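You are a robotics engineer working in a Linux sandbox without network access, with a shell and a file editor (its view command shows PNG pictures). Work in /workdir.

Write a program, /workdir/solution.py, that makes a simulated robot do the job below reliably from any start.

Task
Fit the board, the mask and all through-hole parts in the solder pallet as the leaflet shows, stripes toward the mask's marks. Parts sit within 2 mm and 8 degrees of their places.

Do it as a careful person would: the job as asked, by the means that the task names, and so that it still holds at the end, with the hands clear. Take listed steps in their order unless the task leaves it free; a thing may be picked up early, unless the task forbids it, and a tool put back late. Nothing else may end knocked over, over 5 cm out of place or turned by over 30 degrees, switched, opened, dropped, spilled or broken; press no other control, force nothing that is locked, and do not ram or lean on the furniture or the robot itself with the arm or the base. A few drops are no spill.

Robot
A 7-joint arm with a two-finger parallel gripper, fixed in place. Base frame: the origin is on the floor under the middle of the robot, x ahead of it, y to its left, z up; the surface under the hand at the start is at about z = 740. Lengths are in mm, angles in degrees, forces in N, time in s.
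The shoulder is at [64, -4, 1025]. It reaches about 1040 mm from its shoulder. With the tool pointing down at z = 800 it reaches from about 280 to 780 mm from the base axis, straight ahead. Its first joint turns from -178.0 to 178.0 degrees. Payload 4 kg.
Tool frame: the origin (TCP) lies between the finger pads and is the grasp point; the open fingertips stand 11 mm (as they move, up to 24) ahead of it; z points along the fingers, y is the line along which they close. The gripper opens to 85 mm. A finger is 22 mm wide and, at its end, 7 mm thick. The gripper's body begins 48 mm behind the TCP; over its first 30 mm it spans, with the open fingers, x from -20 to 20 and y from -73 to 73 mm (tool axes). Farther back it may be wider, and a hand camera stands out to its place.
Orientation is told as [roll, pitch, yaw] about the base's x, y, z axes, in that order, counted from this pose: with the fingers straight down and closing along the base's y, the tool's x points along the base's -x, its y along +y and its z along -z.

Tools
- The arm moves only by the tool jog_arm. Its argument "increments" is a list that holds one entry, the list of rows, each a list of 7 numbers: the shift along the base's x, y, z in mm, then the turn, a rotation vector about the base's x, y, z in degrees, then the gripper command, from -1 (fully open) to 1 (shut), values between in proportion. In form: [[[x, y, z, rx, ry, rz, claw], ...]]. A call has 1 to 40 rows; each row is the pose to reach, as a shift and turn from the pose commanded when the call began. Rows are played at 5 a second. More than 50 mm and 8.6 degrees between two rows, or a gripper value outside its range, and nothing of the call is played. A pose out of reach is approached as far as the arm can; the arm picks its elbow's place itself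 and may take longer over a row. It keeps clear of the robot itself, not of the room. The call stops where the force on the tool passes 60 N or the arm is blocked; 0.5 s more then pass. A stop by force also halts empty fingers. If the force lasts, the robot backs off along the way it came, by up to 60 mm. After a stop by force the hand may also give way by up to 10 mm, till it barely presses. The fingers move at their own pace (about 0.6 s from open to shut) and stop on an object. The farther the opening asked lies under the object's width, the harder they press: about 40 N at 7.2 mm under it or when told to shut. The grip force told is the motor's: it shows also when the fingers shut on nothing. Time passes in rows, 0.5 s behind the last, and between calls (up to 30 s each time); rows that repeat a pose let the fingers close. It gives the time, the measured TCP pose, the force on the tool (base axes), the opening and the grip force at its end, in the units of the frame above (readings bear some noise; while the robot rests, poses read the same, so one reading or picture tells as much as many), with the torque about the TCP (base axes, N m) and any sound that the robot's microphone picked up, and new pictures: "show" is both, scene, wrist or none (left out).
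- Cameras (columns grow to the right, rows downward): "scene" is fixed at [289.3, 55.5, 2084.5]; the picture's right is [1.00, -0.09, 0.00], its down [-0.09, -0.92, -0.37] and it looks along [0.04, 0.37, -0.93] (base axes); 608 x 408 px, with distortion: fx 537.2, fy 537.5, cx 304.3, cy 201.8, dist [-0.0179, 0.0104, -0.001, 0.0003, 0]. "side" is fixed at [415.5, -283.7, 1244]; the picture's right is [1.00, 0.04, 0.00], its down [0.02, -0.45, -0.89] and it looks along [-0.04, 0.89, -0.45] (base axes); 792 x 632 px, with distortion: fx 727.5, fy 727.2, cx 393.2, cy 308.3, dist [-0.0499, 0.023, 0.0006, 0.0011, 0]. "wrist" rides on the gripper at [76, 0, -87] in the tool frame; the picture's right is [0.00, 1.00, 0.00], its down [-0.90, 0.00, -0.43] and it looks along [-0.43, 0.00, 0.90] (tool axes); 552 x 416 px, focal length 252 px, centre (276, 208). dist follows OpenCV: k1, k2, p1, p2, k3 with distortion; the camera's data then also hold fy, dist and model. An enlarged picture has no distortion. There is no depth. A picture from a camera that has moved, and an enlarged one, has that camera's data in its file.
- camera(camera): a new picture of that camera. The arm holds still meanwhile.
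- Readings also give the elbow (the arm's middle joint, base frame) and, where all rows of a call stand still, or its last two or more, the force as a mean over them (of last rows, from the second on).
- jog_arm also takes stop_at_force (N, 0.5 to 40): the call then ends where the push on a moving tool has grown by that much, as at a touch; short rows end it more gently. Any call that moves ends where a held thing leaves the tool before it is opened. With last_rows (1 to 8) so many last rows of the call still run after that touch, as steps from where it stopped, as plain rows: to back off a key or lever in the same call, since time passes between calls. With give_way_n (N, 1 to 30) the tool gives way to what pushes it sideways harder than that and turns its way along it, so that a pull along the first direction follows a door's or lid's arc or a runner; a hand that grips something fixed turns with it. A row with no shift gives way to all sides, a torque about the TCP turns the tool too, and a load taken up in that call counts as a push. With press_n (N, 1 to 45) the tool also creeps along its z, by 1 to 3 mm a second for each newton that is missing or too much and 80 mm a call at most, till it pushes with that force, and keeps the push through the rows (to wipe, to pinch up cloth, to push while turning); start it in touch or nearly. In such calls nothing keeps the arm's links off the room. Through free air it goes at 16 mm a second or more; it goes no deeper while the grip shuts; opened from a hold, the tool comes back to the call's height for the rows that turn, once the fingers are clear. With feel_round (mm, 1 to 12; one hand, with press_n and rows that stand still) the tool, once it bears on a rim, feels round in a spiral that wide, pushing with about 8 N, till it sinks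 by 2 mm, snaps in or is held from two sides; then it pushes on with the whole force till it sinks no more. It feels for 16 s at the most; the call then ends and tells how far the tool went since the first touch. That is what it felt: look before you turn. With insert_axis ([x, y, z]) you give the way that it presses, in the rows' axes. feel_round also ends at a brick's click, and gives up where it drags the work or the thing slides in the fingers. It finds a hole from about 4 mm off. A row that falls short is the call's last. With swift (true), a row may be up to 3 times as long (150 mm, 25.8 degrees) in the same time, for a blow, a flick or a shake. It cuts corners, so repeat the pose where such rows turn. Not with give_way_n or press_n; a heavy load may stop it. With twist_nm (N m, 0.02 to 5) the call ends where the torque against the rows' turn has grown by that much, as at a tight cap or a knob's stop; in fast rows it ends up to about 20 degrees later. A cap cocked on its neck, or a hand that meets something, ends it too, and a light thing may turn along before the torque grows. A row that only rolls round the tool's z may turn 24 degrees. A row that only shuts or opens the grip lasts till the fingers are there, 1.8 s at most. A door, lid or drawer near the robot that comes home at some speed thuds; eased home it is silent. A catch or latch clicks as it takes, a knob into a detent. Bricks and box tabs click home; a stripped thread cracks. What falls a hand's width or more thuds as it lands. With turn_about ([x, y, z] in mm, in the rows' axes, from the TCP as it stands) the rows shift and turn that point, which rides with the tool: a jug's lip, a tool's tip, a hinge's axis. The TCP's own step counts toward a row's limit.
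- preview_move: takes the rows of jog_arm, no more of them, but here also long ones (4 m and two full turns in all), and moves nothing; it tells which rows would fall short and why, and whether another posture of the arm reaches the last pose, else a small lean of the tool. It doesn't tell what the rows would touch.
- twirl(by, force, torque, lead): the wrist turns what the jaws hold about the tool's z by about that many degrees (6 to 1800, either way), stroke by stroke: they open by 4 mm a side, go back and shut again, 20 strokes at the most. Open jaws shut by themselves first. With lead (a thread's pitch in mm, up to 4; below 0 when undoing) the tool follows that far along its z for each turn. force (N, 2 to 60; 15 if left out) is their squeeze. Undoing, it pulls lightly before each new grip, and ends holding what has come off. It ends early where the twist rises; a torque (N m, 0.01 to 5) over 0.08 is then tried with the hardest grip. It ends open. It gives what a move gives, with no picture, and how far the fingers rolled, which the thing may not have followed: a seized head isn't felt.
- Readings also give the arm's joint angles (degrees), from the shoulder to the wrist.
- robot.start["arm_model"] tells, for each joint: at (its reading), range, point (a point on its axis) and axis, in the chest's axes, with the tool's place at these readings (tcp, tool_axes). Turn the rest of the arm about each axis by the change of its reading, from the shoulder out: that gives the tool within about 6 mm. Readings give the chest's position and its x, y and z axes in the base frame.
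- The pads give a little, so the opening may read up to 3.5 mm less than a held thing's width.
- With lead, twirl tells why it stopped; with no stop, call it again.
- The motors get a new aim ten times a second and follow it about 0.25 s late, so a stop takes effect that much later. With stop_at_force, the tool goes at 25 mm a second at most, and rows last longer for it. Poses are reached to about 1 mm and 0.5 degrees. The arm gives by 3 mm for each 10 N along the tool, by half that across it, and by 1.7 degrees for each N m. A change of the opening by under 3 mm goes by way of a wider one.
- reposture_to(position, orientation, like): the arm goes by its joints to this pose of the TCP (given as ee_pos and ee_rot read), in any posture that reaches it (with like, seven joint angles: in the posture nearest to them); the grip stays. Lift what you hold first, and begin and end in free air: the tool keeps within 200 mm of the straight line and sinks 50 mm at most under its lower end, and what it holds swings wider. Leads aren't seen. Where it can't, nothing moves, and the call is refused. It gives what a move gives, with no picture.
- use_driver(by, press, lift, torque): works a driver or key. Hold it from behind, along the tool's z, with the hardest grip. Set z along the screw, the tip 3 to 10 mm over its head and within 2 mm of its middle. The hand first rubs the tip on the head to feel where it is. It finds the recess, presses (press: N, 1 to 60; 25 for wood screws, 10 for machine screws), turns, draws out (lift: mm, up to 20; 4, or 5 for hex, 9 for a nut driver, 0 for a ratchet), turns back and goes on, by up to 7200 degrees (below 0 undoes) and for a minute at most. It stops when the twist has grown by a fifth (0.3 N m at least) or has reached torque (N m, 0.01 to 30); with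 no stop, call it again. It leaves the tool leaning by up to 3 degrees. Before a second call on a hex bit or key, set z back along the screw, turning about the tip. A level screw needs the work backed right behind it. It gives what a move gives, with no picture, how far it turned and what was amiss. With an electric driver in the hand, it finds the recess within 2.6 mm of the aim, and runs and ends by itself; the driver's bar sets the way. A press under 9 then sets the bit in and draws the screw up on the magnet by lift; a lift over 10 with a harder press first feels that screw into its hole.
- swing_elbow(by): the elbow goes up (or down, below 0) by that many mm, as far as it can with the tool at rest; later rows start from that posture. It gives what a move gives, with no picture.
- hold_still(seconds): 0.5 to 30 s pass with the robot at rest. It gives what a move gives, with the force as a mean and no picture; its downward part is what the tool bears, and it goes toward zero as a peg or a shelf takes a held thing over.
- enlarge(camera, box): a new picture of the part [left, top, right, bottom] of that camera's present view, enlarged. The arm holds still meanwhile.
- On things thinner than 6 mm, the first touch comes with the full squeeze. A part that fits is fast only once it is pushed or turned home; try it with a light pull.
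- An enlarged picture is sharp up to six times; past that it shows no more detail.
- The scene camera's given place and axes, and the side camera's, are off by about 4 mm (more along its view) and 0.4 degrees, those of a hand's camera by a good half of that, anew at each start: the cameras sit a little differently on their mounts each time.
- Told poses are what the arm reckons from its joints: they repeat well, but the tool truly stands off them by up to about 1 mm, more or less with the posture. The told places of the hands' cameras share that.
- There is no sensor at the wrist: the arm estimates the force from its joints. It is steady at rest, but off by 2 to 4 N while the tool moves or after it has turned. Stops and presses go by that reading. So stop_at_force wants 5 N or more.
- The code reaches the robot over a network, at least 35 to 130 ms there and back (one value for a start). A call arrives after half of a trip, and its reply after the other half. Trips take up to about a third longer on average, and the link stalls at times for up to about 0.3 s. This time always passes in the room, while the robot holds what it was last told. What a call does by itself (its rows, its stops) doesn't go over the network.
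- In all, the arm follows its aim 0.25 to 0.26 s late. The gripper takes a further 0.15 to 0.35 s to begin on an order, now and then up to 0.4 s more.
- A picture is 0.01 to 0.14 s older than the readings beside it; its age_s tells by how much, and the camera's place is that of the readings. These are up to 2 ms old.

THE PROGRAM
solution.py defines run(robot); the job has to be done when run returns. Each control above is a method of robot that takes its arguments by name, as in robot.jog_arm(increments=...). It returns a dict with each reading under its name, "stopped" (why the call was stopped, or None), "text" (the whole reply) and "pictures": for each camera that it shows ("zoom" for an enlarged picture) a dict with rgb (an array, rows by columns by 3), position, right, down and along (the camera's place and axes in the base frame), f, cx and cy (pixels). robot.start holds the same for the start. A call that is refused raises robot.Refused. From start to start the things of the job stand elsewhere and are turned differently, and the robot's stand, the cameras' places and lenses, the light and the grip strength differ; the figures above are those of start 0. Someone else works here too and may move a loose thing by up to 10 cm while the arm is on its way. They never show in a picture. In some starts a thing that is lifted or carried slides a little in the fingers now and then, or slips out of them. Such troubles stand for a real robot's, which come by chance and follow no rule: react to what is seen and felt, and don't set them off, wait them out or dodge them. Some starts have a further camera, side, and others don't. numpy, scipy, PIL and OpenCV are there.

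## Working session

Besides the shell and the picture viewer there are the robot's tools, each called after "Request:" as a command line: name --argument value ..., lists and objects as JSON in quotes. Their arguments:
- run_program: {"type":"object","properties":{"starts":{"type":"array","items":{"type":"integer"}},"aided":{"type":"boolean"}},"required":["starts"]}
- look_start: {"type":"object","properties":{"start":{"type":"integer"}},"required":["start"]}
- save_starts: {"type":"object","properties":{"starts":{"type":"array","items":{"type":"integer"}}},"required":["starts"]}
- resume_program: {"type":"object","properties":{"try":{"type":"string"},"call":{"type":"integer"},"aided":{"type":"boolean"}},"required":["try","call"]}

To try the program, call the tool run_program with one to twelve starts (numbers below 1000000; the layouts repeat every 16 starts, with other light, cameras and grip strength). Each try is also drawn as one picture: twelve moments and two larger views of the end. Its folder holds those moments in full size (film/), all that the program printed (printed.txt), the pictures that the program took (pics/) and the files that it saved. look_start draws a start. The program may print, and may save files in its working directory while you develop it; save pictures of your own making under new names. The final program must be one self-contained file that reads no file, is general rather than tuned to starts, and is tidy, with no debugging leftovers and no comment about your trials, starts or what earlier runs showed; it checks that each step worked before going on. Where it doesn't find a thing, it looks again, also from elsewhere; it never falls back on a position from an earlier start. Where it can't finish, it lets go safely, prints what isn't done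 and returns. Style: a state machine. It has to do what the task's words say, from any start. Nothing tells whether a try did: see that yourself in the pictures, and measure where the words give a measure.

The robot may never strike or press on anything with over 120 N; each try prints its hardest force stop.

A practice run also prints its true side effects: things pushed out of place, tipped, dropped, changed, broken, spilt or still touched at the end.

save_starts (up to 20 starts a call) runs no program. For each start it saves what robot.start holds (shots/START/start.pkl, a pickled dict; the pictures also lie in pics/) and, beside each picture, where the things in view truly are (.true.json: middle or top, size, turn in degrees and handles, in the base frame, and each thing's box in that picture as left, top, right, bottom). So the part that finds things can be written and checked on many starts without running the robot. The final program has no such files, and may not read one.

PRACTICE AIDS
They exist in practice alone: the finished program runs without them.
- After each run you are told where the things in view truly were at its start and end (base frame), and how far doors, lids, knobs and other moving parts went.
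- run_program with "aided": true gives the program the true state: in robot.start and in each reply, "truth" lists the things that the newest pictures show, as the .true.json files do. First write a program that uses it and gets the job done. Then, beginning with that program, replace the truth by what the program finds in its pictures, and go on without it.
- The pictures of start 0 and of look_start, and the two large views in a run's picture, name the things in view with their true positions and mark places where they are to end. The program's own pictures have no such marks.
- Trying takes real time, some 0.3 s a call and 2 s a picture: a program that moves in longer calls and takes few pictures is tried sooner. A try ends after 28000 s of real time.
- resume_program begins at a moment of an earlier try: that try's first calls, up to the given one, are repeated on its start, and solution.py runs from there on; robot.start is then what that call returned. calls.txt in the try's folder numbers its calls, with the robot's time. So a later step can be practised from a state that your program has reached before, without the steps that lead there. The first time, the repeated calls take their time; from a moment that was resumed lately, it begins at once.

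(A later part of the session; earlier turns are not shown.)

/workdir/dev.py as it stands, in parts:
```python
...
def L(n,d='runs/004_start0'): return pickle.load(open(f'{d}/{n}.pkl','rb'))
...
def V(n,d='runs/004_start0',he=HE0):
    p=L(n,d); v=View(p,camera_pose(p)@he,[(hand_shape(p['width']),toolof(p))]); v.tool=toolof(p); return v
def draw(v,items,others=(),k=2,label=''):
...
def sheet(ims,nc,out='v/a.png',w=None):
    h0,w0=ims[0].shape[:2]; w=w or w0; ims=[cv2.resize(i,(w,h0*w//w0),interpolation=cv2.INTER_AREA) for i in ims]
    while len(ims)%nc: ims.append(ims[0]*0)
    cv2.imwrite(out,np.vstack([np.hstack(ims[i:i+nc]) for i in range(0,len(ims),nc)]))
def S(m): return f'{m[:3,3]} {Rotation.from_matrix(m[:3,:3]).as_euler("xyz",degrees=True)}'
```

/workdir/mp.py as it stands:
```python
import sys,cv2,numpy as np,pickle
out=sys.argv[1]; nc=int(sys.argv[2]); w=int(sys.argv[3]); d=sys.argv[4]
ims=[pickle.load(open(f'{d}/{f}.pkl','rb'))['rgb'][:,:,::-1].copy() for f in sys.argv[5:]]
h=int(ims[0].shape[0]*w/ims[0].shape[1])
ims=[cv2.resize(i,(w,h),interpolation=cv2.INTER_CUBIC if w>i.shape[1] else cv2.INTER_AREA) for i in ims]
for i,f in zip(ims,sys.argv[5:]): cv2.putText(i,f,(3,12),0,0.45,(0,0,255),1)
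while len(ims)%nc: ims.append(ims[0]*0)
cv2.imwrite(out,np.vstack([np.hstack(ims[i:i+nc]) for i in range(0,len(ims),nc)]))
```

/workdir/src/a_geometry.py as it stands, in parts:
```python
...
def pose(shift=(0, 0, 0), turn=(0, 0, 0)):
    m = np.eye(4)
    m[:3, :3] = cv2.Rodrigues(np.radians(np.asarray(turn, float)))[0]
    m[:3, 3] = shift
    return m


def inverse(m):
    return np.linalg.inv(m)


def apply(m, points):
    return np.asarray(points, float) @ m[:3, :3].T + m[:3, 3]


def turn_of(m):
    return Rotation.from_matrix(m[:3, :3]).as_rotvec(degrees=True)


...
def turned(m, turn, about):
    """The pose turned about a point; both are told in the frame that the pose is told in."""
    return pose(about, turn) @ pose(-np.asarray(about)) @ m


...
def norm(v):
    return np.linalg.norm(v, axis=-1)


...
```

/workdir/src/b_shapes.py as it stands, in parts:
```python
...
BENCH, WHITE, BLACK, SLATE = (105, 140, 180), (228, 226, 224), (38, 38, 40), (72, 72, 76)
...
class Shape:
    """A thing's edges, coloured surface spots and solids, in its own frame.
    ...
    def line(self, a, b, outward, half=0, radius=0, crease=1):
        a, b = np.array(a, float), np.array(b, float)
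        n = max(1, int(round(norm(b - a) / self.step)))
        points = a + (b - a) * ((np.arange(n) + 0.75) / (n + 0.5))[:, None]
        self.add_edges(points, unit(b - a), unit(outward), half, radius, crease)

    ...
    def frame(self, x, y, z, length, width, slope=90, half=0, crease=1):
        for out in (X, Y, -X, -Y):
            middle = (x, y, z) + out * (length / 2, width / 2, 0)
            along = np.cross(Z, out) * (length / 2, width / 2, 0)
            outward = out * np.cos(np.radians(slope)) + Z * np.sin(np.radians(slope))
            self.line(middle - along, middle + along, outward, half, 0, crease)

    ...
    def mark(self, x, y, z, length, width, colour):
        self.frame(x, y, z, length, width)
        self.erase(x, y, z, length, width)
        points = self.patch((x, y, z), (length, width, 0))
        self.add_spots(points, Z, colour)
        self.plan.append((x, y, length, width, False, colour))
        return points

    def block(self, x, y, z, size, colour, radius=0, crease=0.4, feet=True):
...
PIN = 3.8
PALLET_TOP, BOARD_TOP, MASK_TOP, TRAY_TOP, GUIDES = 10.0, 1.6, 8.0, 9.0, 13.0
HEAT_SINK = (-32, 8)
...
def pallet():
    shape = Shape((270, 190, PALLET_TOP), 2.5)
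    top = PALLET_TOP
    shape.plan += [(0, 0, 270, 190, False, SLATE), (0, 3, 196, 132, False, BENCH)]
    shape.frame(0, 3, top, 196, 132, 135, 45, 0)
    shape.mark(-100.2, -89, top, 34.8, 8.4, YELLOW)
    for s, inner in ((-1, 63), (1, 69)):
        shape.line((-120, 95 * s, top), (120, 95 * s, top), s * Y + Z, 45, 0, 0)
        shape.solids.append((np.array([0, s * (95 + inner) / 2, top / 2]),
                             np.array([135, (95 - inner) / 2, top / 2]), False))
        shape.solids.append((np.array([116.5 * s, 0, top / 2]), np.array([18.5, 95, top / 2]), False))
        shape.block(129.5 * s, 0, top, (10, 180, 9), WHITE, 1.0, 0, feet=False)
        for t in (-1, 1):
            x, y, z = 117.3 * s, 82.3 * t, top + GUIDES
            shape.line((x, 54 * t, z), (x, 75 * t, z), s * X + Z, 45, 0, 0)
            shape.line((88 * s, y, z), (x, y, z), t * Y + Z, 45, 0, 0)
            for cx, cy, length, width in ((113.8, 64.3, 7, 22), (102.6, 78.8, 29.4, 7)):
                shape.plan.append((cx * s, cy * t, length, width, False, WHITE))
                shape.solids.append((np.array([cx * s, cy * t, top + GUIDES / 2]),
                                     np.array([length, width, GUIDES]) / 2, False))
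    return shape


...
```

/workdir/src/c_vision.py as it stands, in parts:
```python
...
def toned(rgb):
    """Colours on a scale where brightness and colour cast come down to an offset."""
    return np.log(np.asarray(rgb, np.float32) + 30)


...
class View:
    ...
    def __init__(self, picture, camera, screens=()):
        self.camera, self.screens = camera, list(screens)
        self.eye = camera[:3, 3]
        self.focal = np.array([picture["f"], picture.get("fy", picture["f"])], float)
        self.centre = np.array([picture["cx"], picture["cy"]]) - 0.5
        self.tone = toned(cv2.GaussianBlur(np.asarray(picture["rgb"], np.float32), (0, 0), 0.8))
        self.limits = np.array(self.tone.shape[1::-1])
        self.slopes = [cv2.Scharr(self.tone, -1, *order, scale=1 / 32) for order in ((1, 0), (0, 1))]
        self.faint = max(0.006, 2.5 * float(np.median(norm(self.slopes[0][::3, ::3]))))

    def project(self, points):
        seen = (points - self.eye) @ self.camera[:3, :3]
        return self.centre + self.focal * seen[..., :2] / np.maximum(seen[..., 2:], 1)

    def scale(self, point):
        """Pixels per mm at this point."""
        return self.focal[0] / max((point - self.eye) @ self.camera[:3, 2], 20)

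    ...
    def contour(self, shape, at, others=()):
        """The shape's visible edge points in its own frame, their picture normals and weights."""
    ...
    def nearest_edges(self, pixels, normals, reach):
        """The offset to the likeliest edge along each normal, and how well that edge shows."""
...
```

View /workdir/v/a.png

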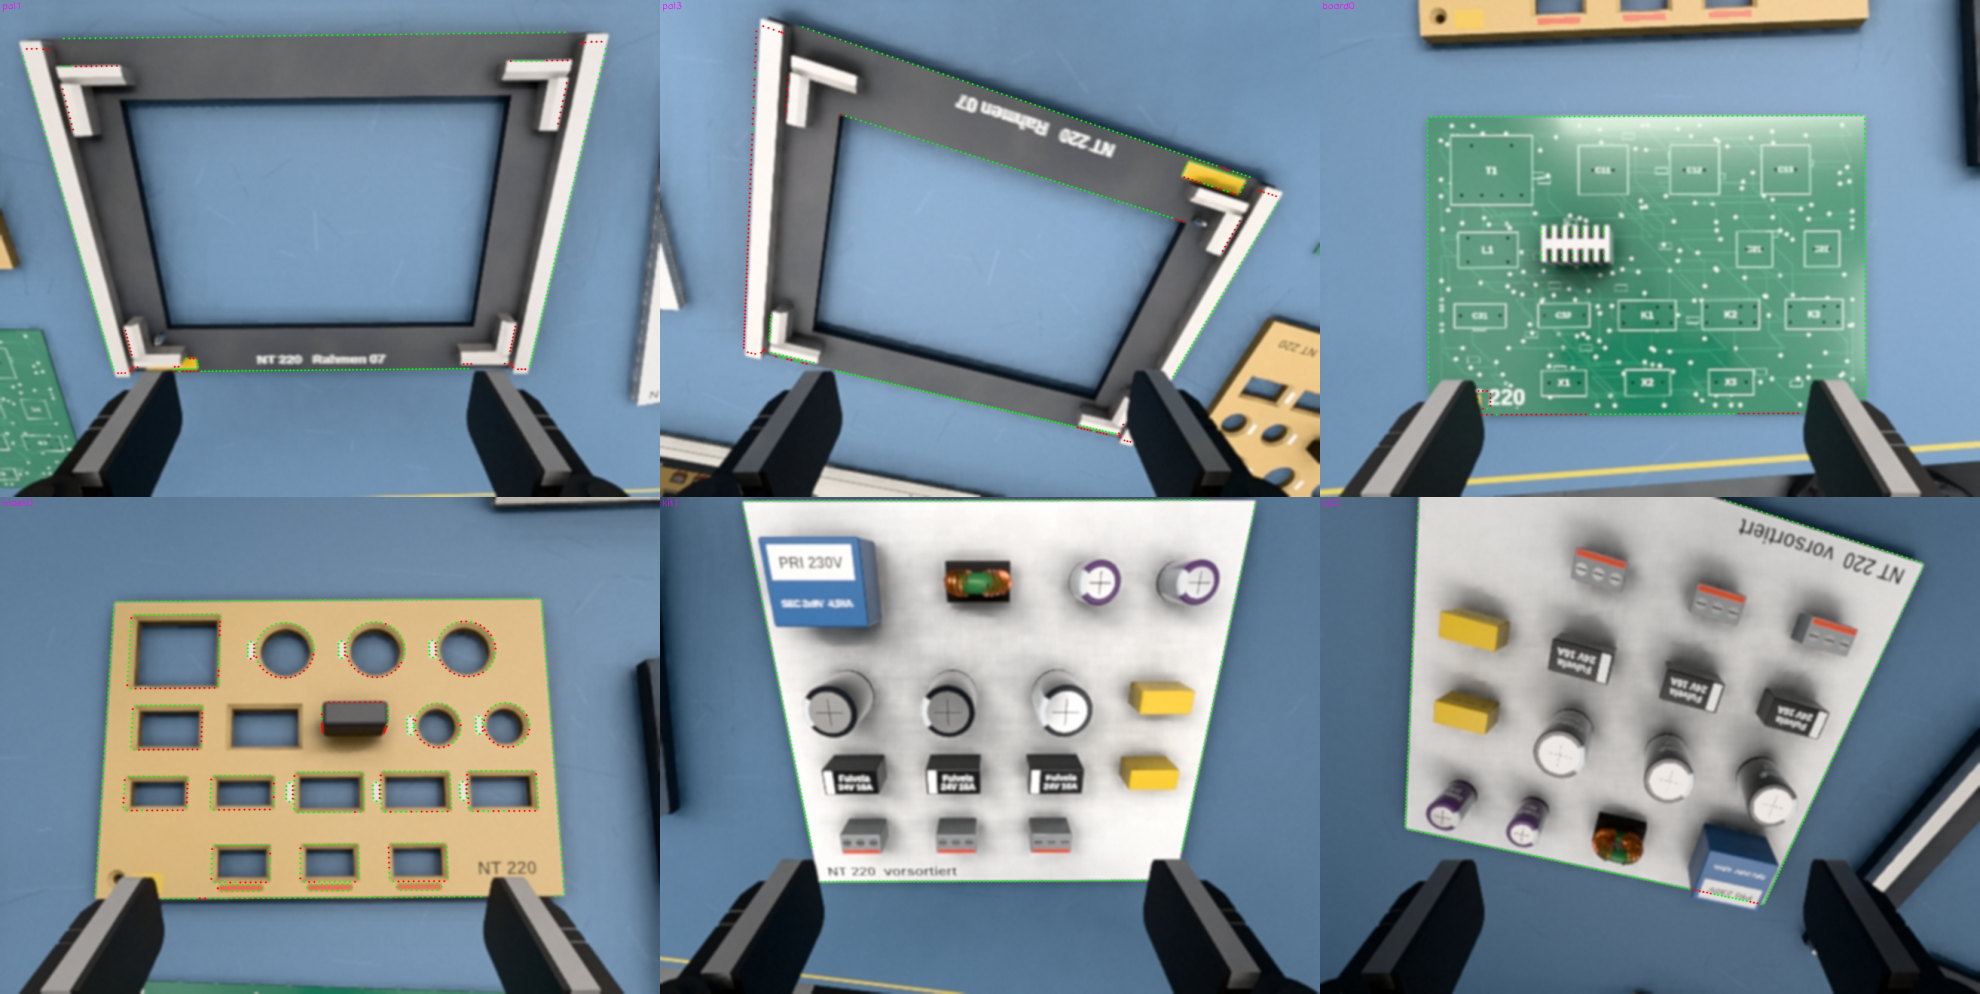

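```bash
cd /workdir && cat > t5.py <<'E'
from dev import *
K=pose((546.1,406.8,749),-34.83*Z)@pose((25,-18,0))
def regamma(v,n,g,d='runs/004_start0'):
    im=cv2.GaussianBlur((L(n,d)['rgb'].astype(np.float32)/160)**g,(0,0),.8)
    v.slopes=[cv2.Scharr(im, -1, *order, scale=1 / 32) for order in ((1, 0), (0, 1))]
    v.faint=max(0.004, 2.5 * float(np.median(norm(v.slopes[0][::3, ::3]))))
for n,i in [('T',0),('B1',2),('P0',4),('C',6),('Y1',8),('R1',10),('X1',13)]:
    sh=PARTS[LEAFLET[i][0]]; g=K@pose((*LEAFLET[i][1],0))
    for sfx in 'abcde':
        v=V(f'{n}_{sfx}')
        if sfx=='c': grip=inverse(v.tool)@g
        gg=g if sfx in 'abc' else v.tool@grip
        o=[]
        for gam in (1,1.5,2.2):
            regamma(v,f'{n}_{sfx}',gam)
            m,q=fit([v],sh,gg,[3,3,3,5,1,3],[2,1.2,.8,.6],axes=gg); o.append(f'{str((inverse(gg)@m)[:3,3]):22s} {q:.2f}')
        if sfx in 'abde': print(f'{n:3s}',sfx,*o)
E
python3 t5.py
```

```text
T   a [ 0.05 -0.42 -0.37]    1.00 [ 0.04 -0.41 -0.32]    1.00 [ 0.02 -0.38 -0.25]    1.00
T   b [ 0.22 -0.16 -0.43]    1.00 [ 0.21 -0.14 -0.38]    1.00 [ 0.21 -0.12 -0.33]    1.00
T   d [ 0.12 -0.02 -0.55]    0.97 [ 0.11  0.   -0.49]    0.95 [ 0.11  0.04 -0.42]    0.90
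T   e [ 0.42  0.11 -0.31]    0.97 [ 0.39  0.09 -0.28]    0.95 [ 0.38  0.09 -0.27]    0.91
B1  a [-0.08 -0.65 -1.12]    0.75 [-0.02 -0.61 -1.11]    0.77 [-0.03 -0.59 -1.05]    0.76
B1  b [ 0.55 -1.35 -1.35]    0.94 [ 0.62 -1.26 -1.21]    0.94 [ 0.66 -1.15 -1.06]    0.94
B1  d [ 1.25 -0.89 -1.02]    0.91 [ 1.25 -0.86 -1.05]    0.90 [ 1.26 -0.8  -0.98]    0.84
B1  e [ 1.21 -1.82 -1.87]    0.90 [ 1.25 -1.87 -1.97]    0.90 [ 1.44 -2.01 -2.24]    0.86
P0  a [-0.02 -0.4  -0.35]    0.90 [ 0.02 -0.36 -0.26]    0.91 [-0.01 -0.27  0.15]    0.92
P0  b [ 0.14 -0.48 -0.47]    0.98 [ 0.16 -0.3   0.13]    0.98 [0.19 0.05 1.3 ]       0.86
P0  d [ 0.84 -0.98 -1.06]    0.93 [ 0.87 -0.88 -0.84]    0.88 [ 0.89 -0.73 -0.45]    0.68
P0  e [ 0.77 -0.52 -1.04]    0.89 [ 0.79 -0.65 -1.27]    0.86 [ 0.78 -2.16 -1.55]    0.79
C   a [ 0.17 -0.42 -0.05]    0.77 [ 0.17 -0.34  0.18]    0.77 [ 0.18 -0.28  0.34]    0.79
C   b [ 0.05 -0.59  0.  ]    0.87 [ 0.07 -0.34  0.18]    0.82 [ 0.08 -0.23  0.43]    0.83
C   d [ 1.01 -0.91  0.1 ]    0.77 [ 0.88 -0.85 -0.28]    0.74 [ 0.9  -0.75 -0.1 ]    0.70
C   e [ 0.62 -0.29 -0.04]    0.81 [ 0.53 -0.4  -0.34]    0.75 [ 0.49 -0.33 -0.25]    0.62
Y1  a [ 0.06 -0.84 -1.71]    1.00 [ 0.03 -0.71 -1.37]    1.00 [ 0.02 -0.64 -1.27]    1.00
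Y1  b [ 0.44 -0.33  0.21]    1.00 [ 0.36 -0.12  0.65]    1.00 [ 0.35 -0.01  0.83]    0.99
Y1  d [ 0.82 -0.37  0.1 ]    0.97 [ 0.54 -1.05 -1.86]    0.88 [ 0.57 -0.94 -1.65]    0.85
Y1  e [1.03 0.23 0.47]       0.96 [1.1  0.3  0.75]       0.90 [1.13 0.26 0.79]       0.90
R1  a [ 0.28 -1.13 -1.66]    0.93 [ 0.27 -1.06 -1.48]    0.94 [ 0.26 -0.97 -1.23]    0.93
R1  b [ 0.21 -1.02 -0.97]    0.99 [ 0.21 -0.93 -0.78]    0.99 [ 0.22 -0.84 -0.6 ]    0.99
R1  d [ 0.86 -0.88 -0.85]    0.91 [ 0.87 -0.76 -0.61]    0.97 [ 0.87 -0.64 -0.38]    0.95
R1  e [ 0.74 -0.74 -0.68]    0.86 [ 0.88 -0.74 -0.59]    0.91 [ 0.95 -0.76 -0.51]    0.93
X1  a [ 0.26 -1.23 -2.29]    0.96 [ 0.26 -1.15 -2.04]    0.98 [ 0.27 -1.05 -1.67]    0.99
X1  b [ 0.4  -0.69  0.44]    0.99 [ 0.38 -0.6   0.66]    0.99 [ 0.37 -0.57  0.7 ]    0.99
X1  d [ 0.85 -1.21 -0.95]    0.91 [ 0.86 -1.11 -0.7 ]    0.89 [ 0.8  -1.03 -0.51]    0.85
X1  e [ 1.09 -0.76 -0.93]    0.89 [ 1.1  -0.76 -0.84]    0.89 [ 1.07 -0.86 -1.03]    0.88
```

View /workdir/v/c.png

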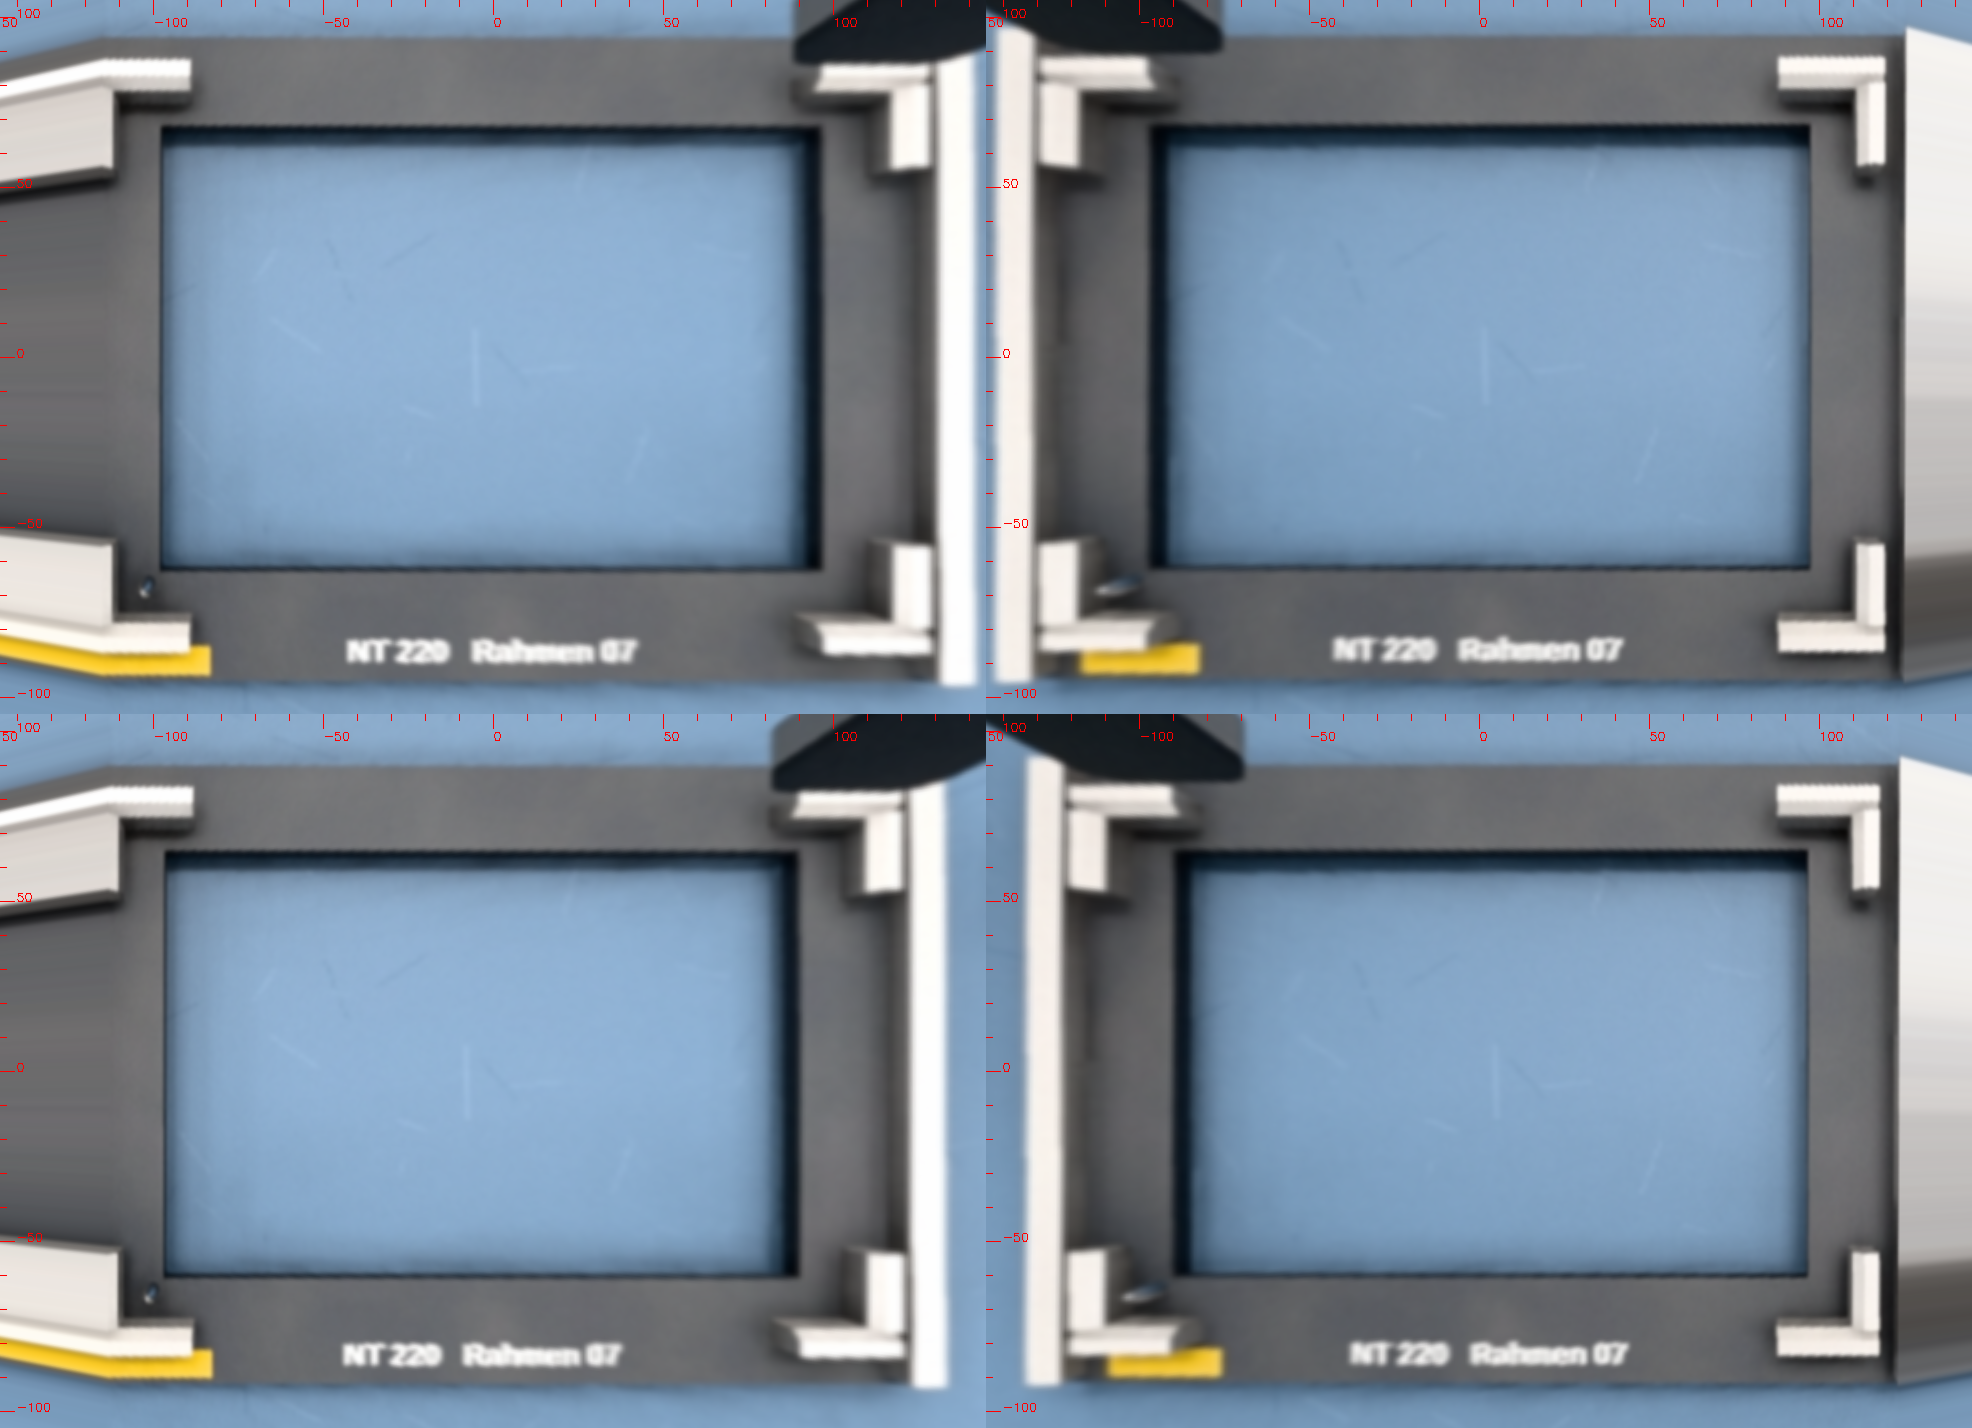

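```bash
cd /workdir && python3 - <<'E'
s=open('src/c_vision.py').read()
s=s.replace("""        self.tone = toned(cv2.GaussianBlur(np.asarray(picture["rgb"], np.float32), (0, 0), 0.8))
""","""        smooth = cv2.GaussianBlur(np.asarray(picture["rgb"], np.float32), (0, 0), 0.8)
        self.tone = toned(smooth)
""").replace("cv2.Scharr(self.tone,","cv2.Scharr(smooth,").replace("max(0.006, 2.5","max(0.6, 2.5")
open('src/c_vision.py','w').write(s)
E
cat > tune.py <<'E'
from dev import *
def tune(build,G,items,reaches=(1.5,1,.8,.6,.6),free=(1,1,.3,.2,.2,1),verbose=True):
    K=list(G); x=np.array([G[k] for k in K],float); x0=x.copy(); poses=[m for v,m in items]; n=len(K); N=n+6*len(items)
    for R in reaches:
        sh=build(dict(zip(K,x))); shs=[build(dict(zip(K,x+1e-5*e))) for e in np.eye(n)]
        H=np.zeros((N,N)); b=np.zeros(N); res=[]
        for i,((v,m0),m) in enumerate(zip(items,poses)):
            P,nr,w=v.contour(sh,m); W=apply(m,P); px=v.project(W); mid=apply(m,sh.middle); sc=v.scale(mid); o,s=v.nearest_edges(px,nr,R*sc); o=o/sc
            J=np.zeros((len(P),N))
            for k,s2 in enumerate(shs):
                P2=v.contour(s2,m)[0]
                if len(P2)==len(P): J[:,k]=np.clip(dot(v.project(apply(m,P2))-px,nr)/1e-5/sc,-3,3)
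            pull=np.stack([dot(v.project(W+.01*e)-px,nr) for e in (X,Y,Z)],1)/.01/sc
            sl=slice(n+6*i,n+6*i+6); J[:,sl]=np.hstack([pull,np.radians(np.cross(W-mid,pull))])
            t=w*s/(1+(o/(.5*R))**2)**2*4; H+=(J.T*t)@J; b+=(J.T*t)@o
            st=np.diag(1/np.array(free,float)**2)*10; H[sl,sl]+=st; b[sl]-=st@np.r_[mid-apply(m0,sh.middle),turn_of(m@inverse(m0))]; res.append(((s>0)&(abs(o)<.3)).mean())
        H[:n,:n]+=np.eye(n)*.3; b[:n]-=.3*(x-x0); d=np.linalg.solve(H,b); x+=d[:n]
        poses=[pose(e[:3])@turned(m,e[3:],apply(m,sh.middle)) for m,e in zip(poses,d[n:].reshape(-1,6))]
    print({k:round(float(a),2) for k,a in zip(K,x)},np.round(res,2))
    if verbose:
        for (v,m0),m in zip(items,poses): print('   ',S(inverse(m0)@m))
    return build(dict(zip(K,x))),poses
d3='runs/003_start0'
if __name__=='__main__':
  def pal(g):
    s=Shape((270,190,10),2.5); top=10
    s.frame(0,g['wy'],top,g['wl'],g['ww'],135,45,1); s.mark(g['mx'],g['my'],top,g['ml'],g['mw'],YELLOW)
    for a in (-1,1):
        s.line((-120,g['o']*a,top),(120,g['o']*a,top),a*Y+Z,45,0,0)
        s.block(g['rx']*a,0,top,(g['rw'],g['rl'],g['rh']),WHITE,.5,0,feet=False)
        for t in (-1,1):
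            x,y,z=(110.3+g['gw'])*a,(75.3+g['gw'])*t,top+g['gh']
            s.line((x,54*t,z),(x,75*t,z),a*X+Z,45,0,0); s.line((88*a,y,z),(x,y,z),t*Y+Z,45,0,0)
            for cx,cy,l,w in ((113.8,64.3,7,22),(102.6,78.8,29.4,7)): s.solids.append((np.array([cx*a,cy*t,top+6]),np.array([l,w,12])/2,False))
    return s
  P=pose((341.1,606.7,740),-46.6*Z); vs=[V(n,d3) for n in 'pal0 pal1 pal2 pal3 palq0 palq1 palq2 palq3 palo0 palo1'.split()]
  sh,ps=tune(pal,dict(wy=3,wl=196,ww=132,mx=-100.2,my=-89,ml=34.8,mw=8.4,o=95,rx=130.5,rw=10,rl=189,rh=6.1,gw=7,gh=13),[(v,P) for v in vs],(2,1.5,1,.8,.6,.6))
  sheet([draw(v,[(sh,p)]) for v,p in zip(vs,ps)][1:],3,w=660)
E
python3 tune.py
```

```text
{'wy': 2.92, 'wl': 195.1, 'ww': 131.38, 'mx': -99.97, 'my': -88.77, 'ml': 34.73, 'mw': 8.47, 'o': 94.78, 'rx': 128.82, 'rw': 9.53, 'rl': 186.7, 'rh': 9.21, 'gw': 6.78, 'gh': 13.46} [0.82 0.94 0.83 0.92 0.87 1.   0.98 0.98 0.88 0.96]
    [-0.55 -0.49 -0.03] [-0.05 -0.01 -0.06]
    [-0.2   0.17  0.08] [-0.07  0.   -0.01]
    [ 0.07 -0.06 -0.05] [-0.02 -0.07  0.01]
    [-0.08 -0.22 -0.08] [-0.09 -0.05 -0.02]
    [ 0.32 -0.11 -0.01] [0.   0.01 0.1 ]
    [-0.05  0.21 -0.01] [-0.01  0.01  0.15]
    [-0.2   0.24 -0.01] [-0.01 -0.01 -0.08]
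    [-0.09 -0.03 -0.01] [ 0.01 -0.01 -0.05]
    [-0.46 -0.12  0.01] [-0.01  0.01 -0.17]
    [-0.   -0.04 -0.01] [ 0.01 -0.01  0.  ]
```

View /workdir/v/a.png

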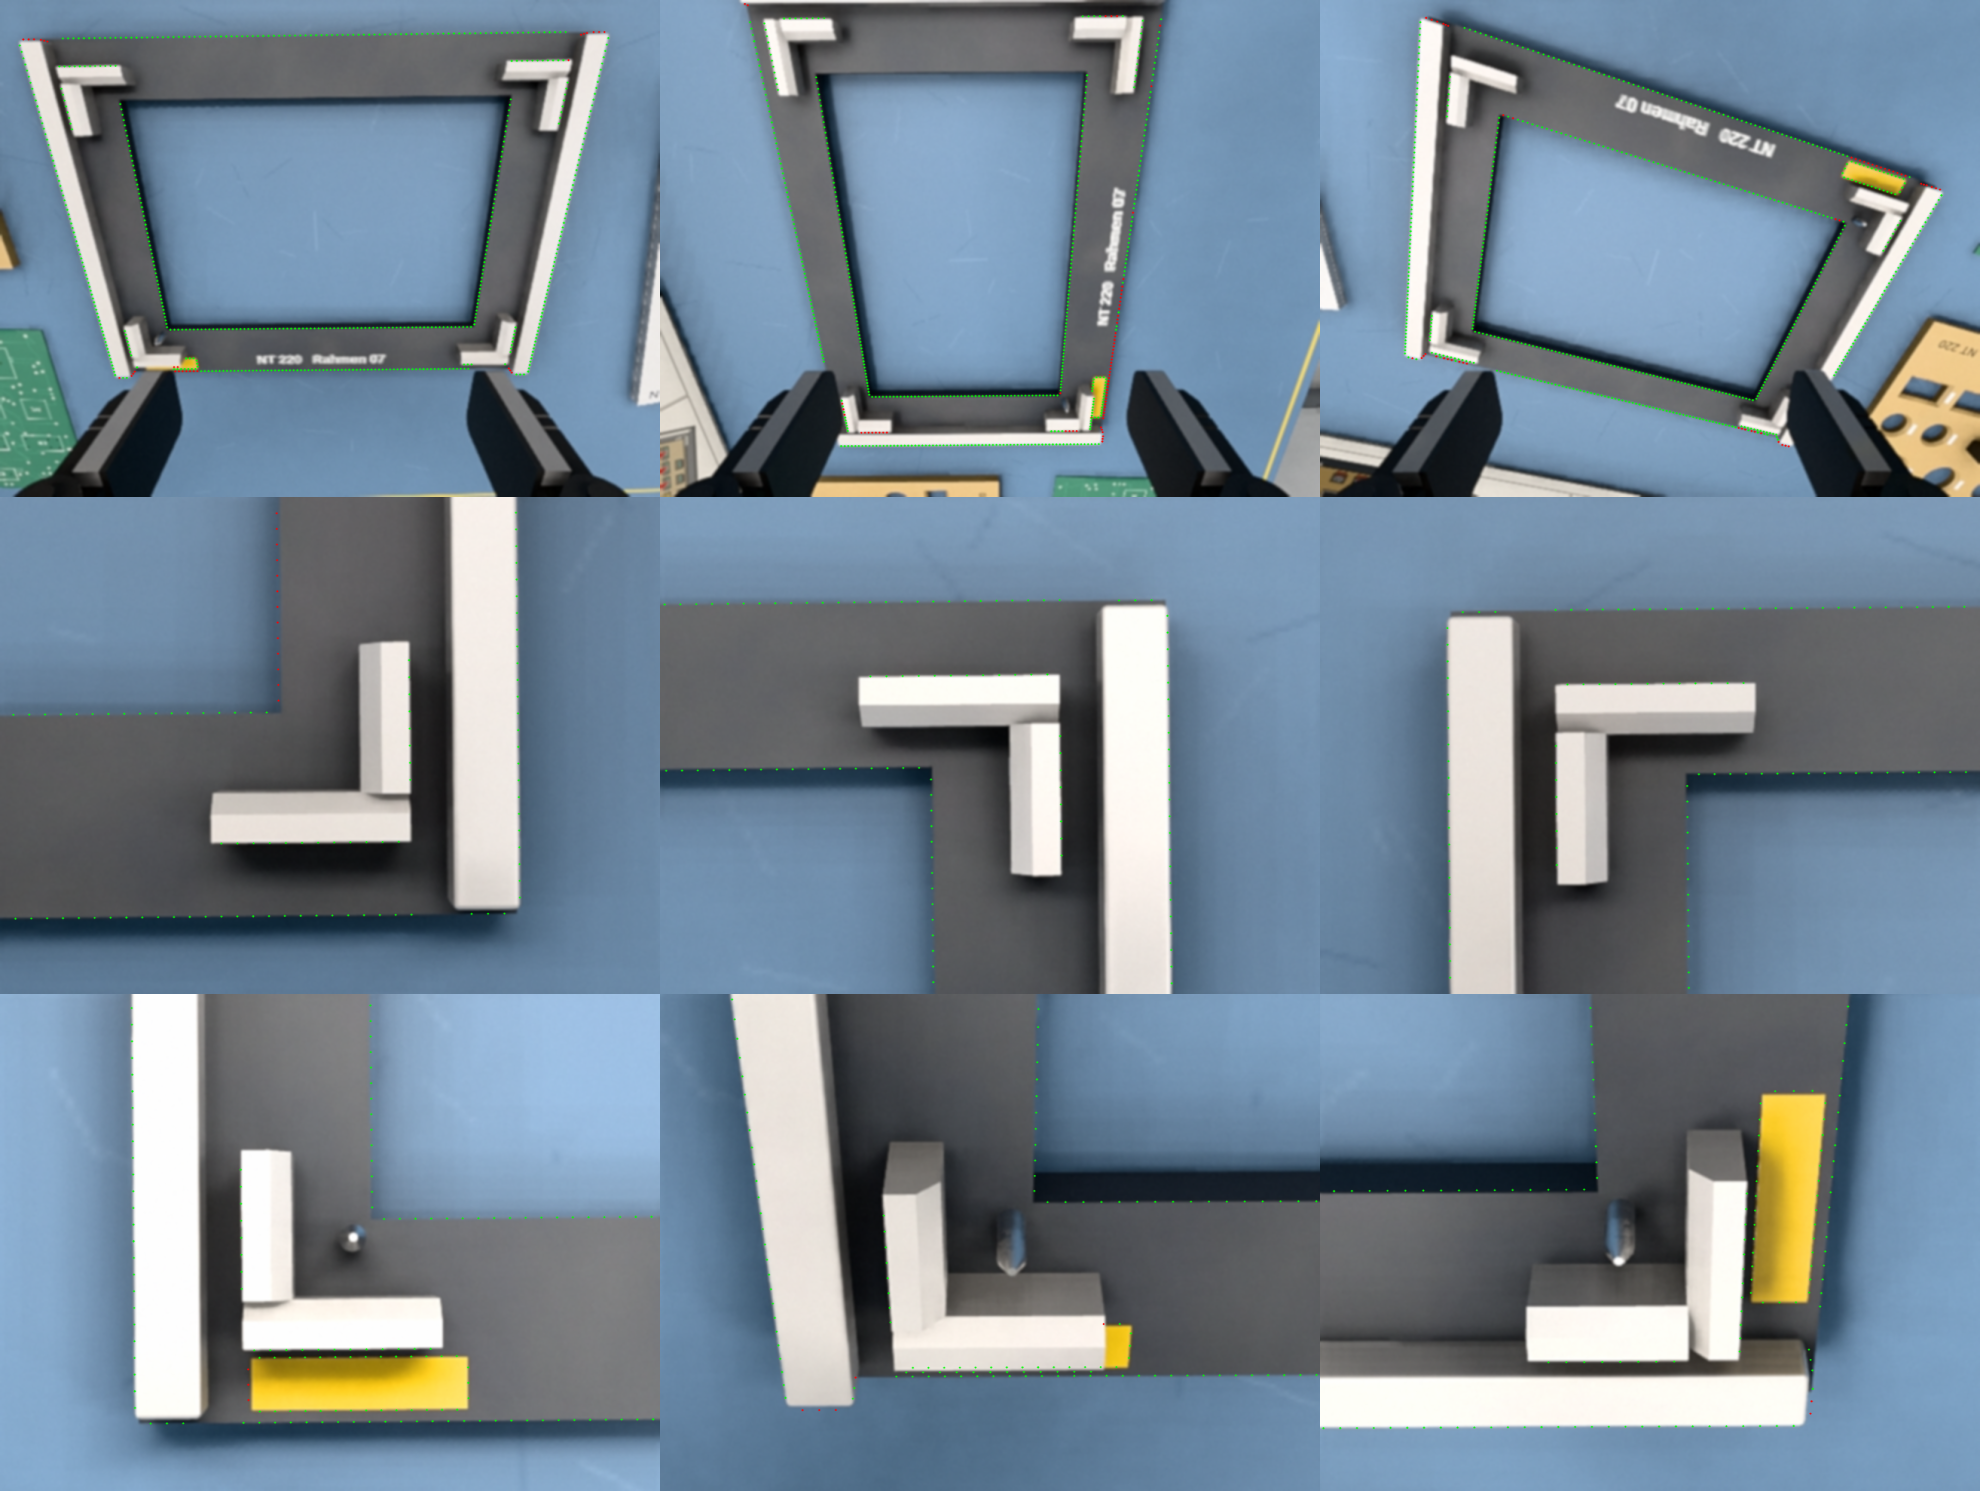

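```bash
cd /workdir && python3 - <<'E'
s=open('src/b_shapes.py').read()
s=s.replace("shape.frame(0, 3, top, 196, 132, 135, 45, 0)","shape.frame(0, 3, top, 195.8, 131.8, 135, 45, 0.7)")
s=s.replace("shape.block(129.5 * s, 0, top, (10, 180, 9), WHITE, 1.0, 0, feet=False)","shape.block(129.2 * s, 0, top, (9.6, 187, 9.2), WHITE, 0.5, 0, feet=False)")
s=s.replace("= 10.0, 1.6, 8.0, 9.0, 13.0","= 10.0, 1.6, 8.0, 9.0, 13.5")
open('src/b_shapes.py','w').write(s)
E
python3 mp.py v/a.png 4 495 runs/004_start0 T_e B1_e P0_e C_e Y1_e R1_e X1_e X2_f B1_E R1_E board_E mask_E board_c mask_c board_f mask_f
```

```text
(no output)
```

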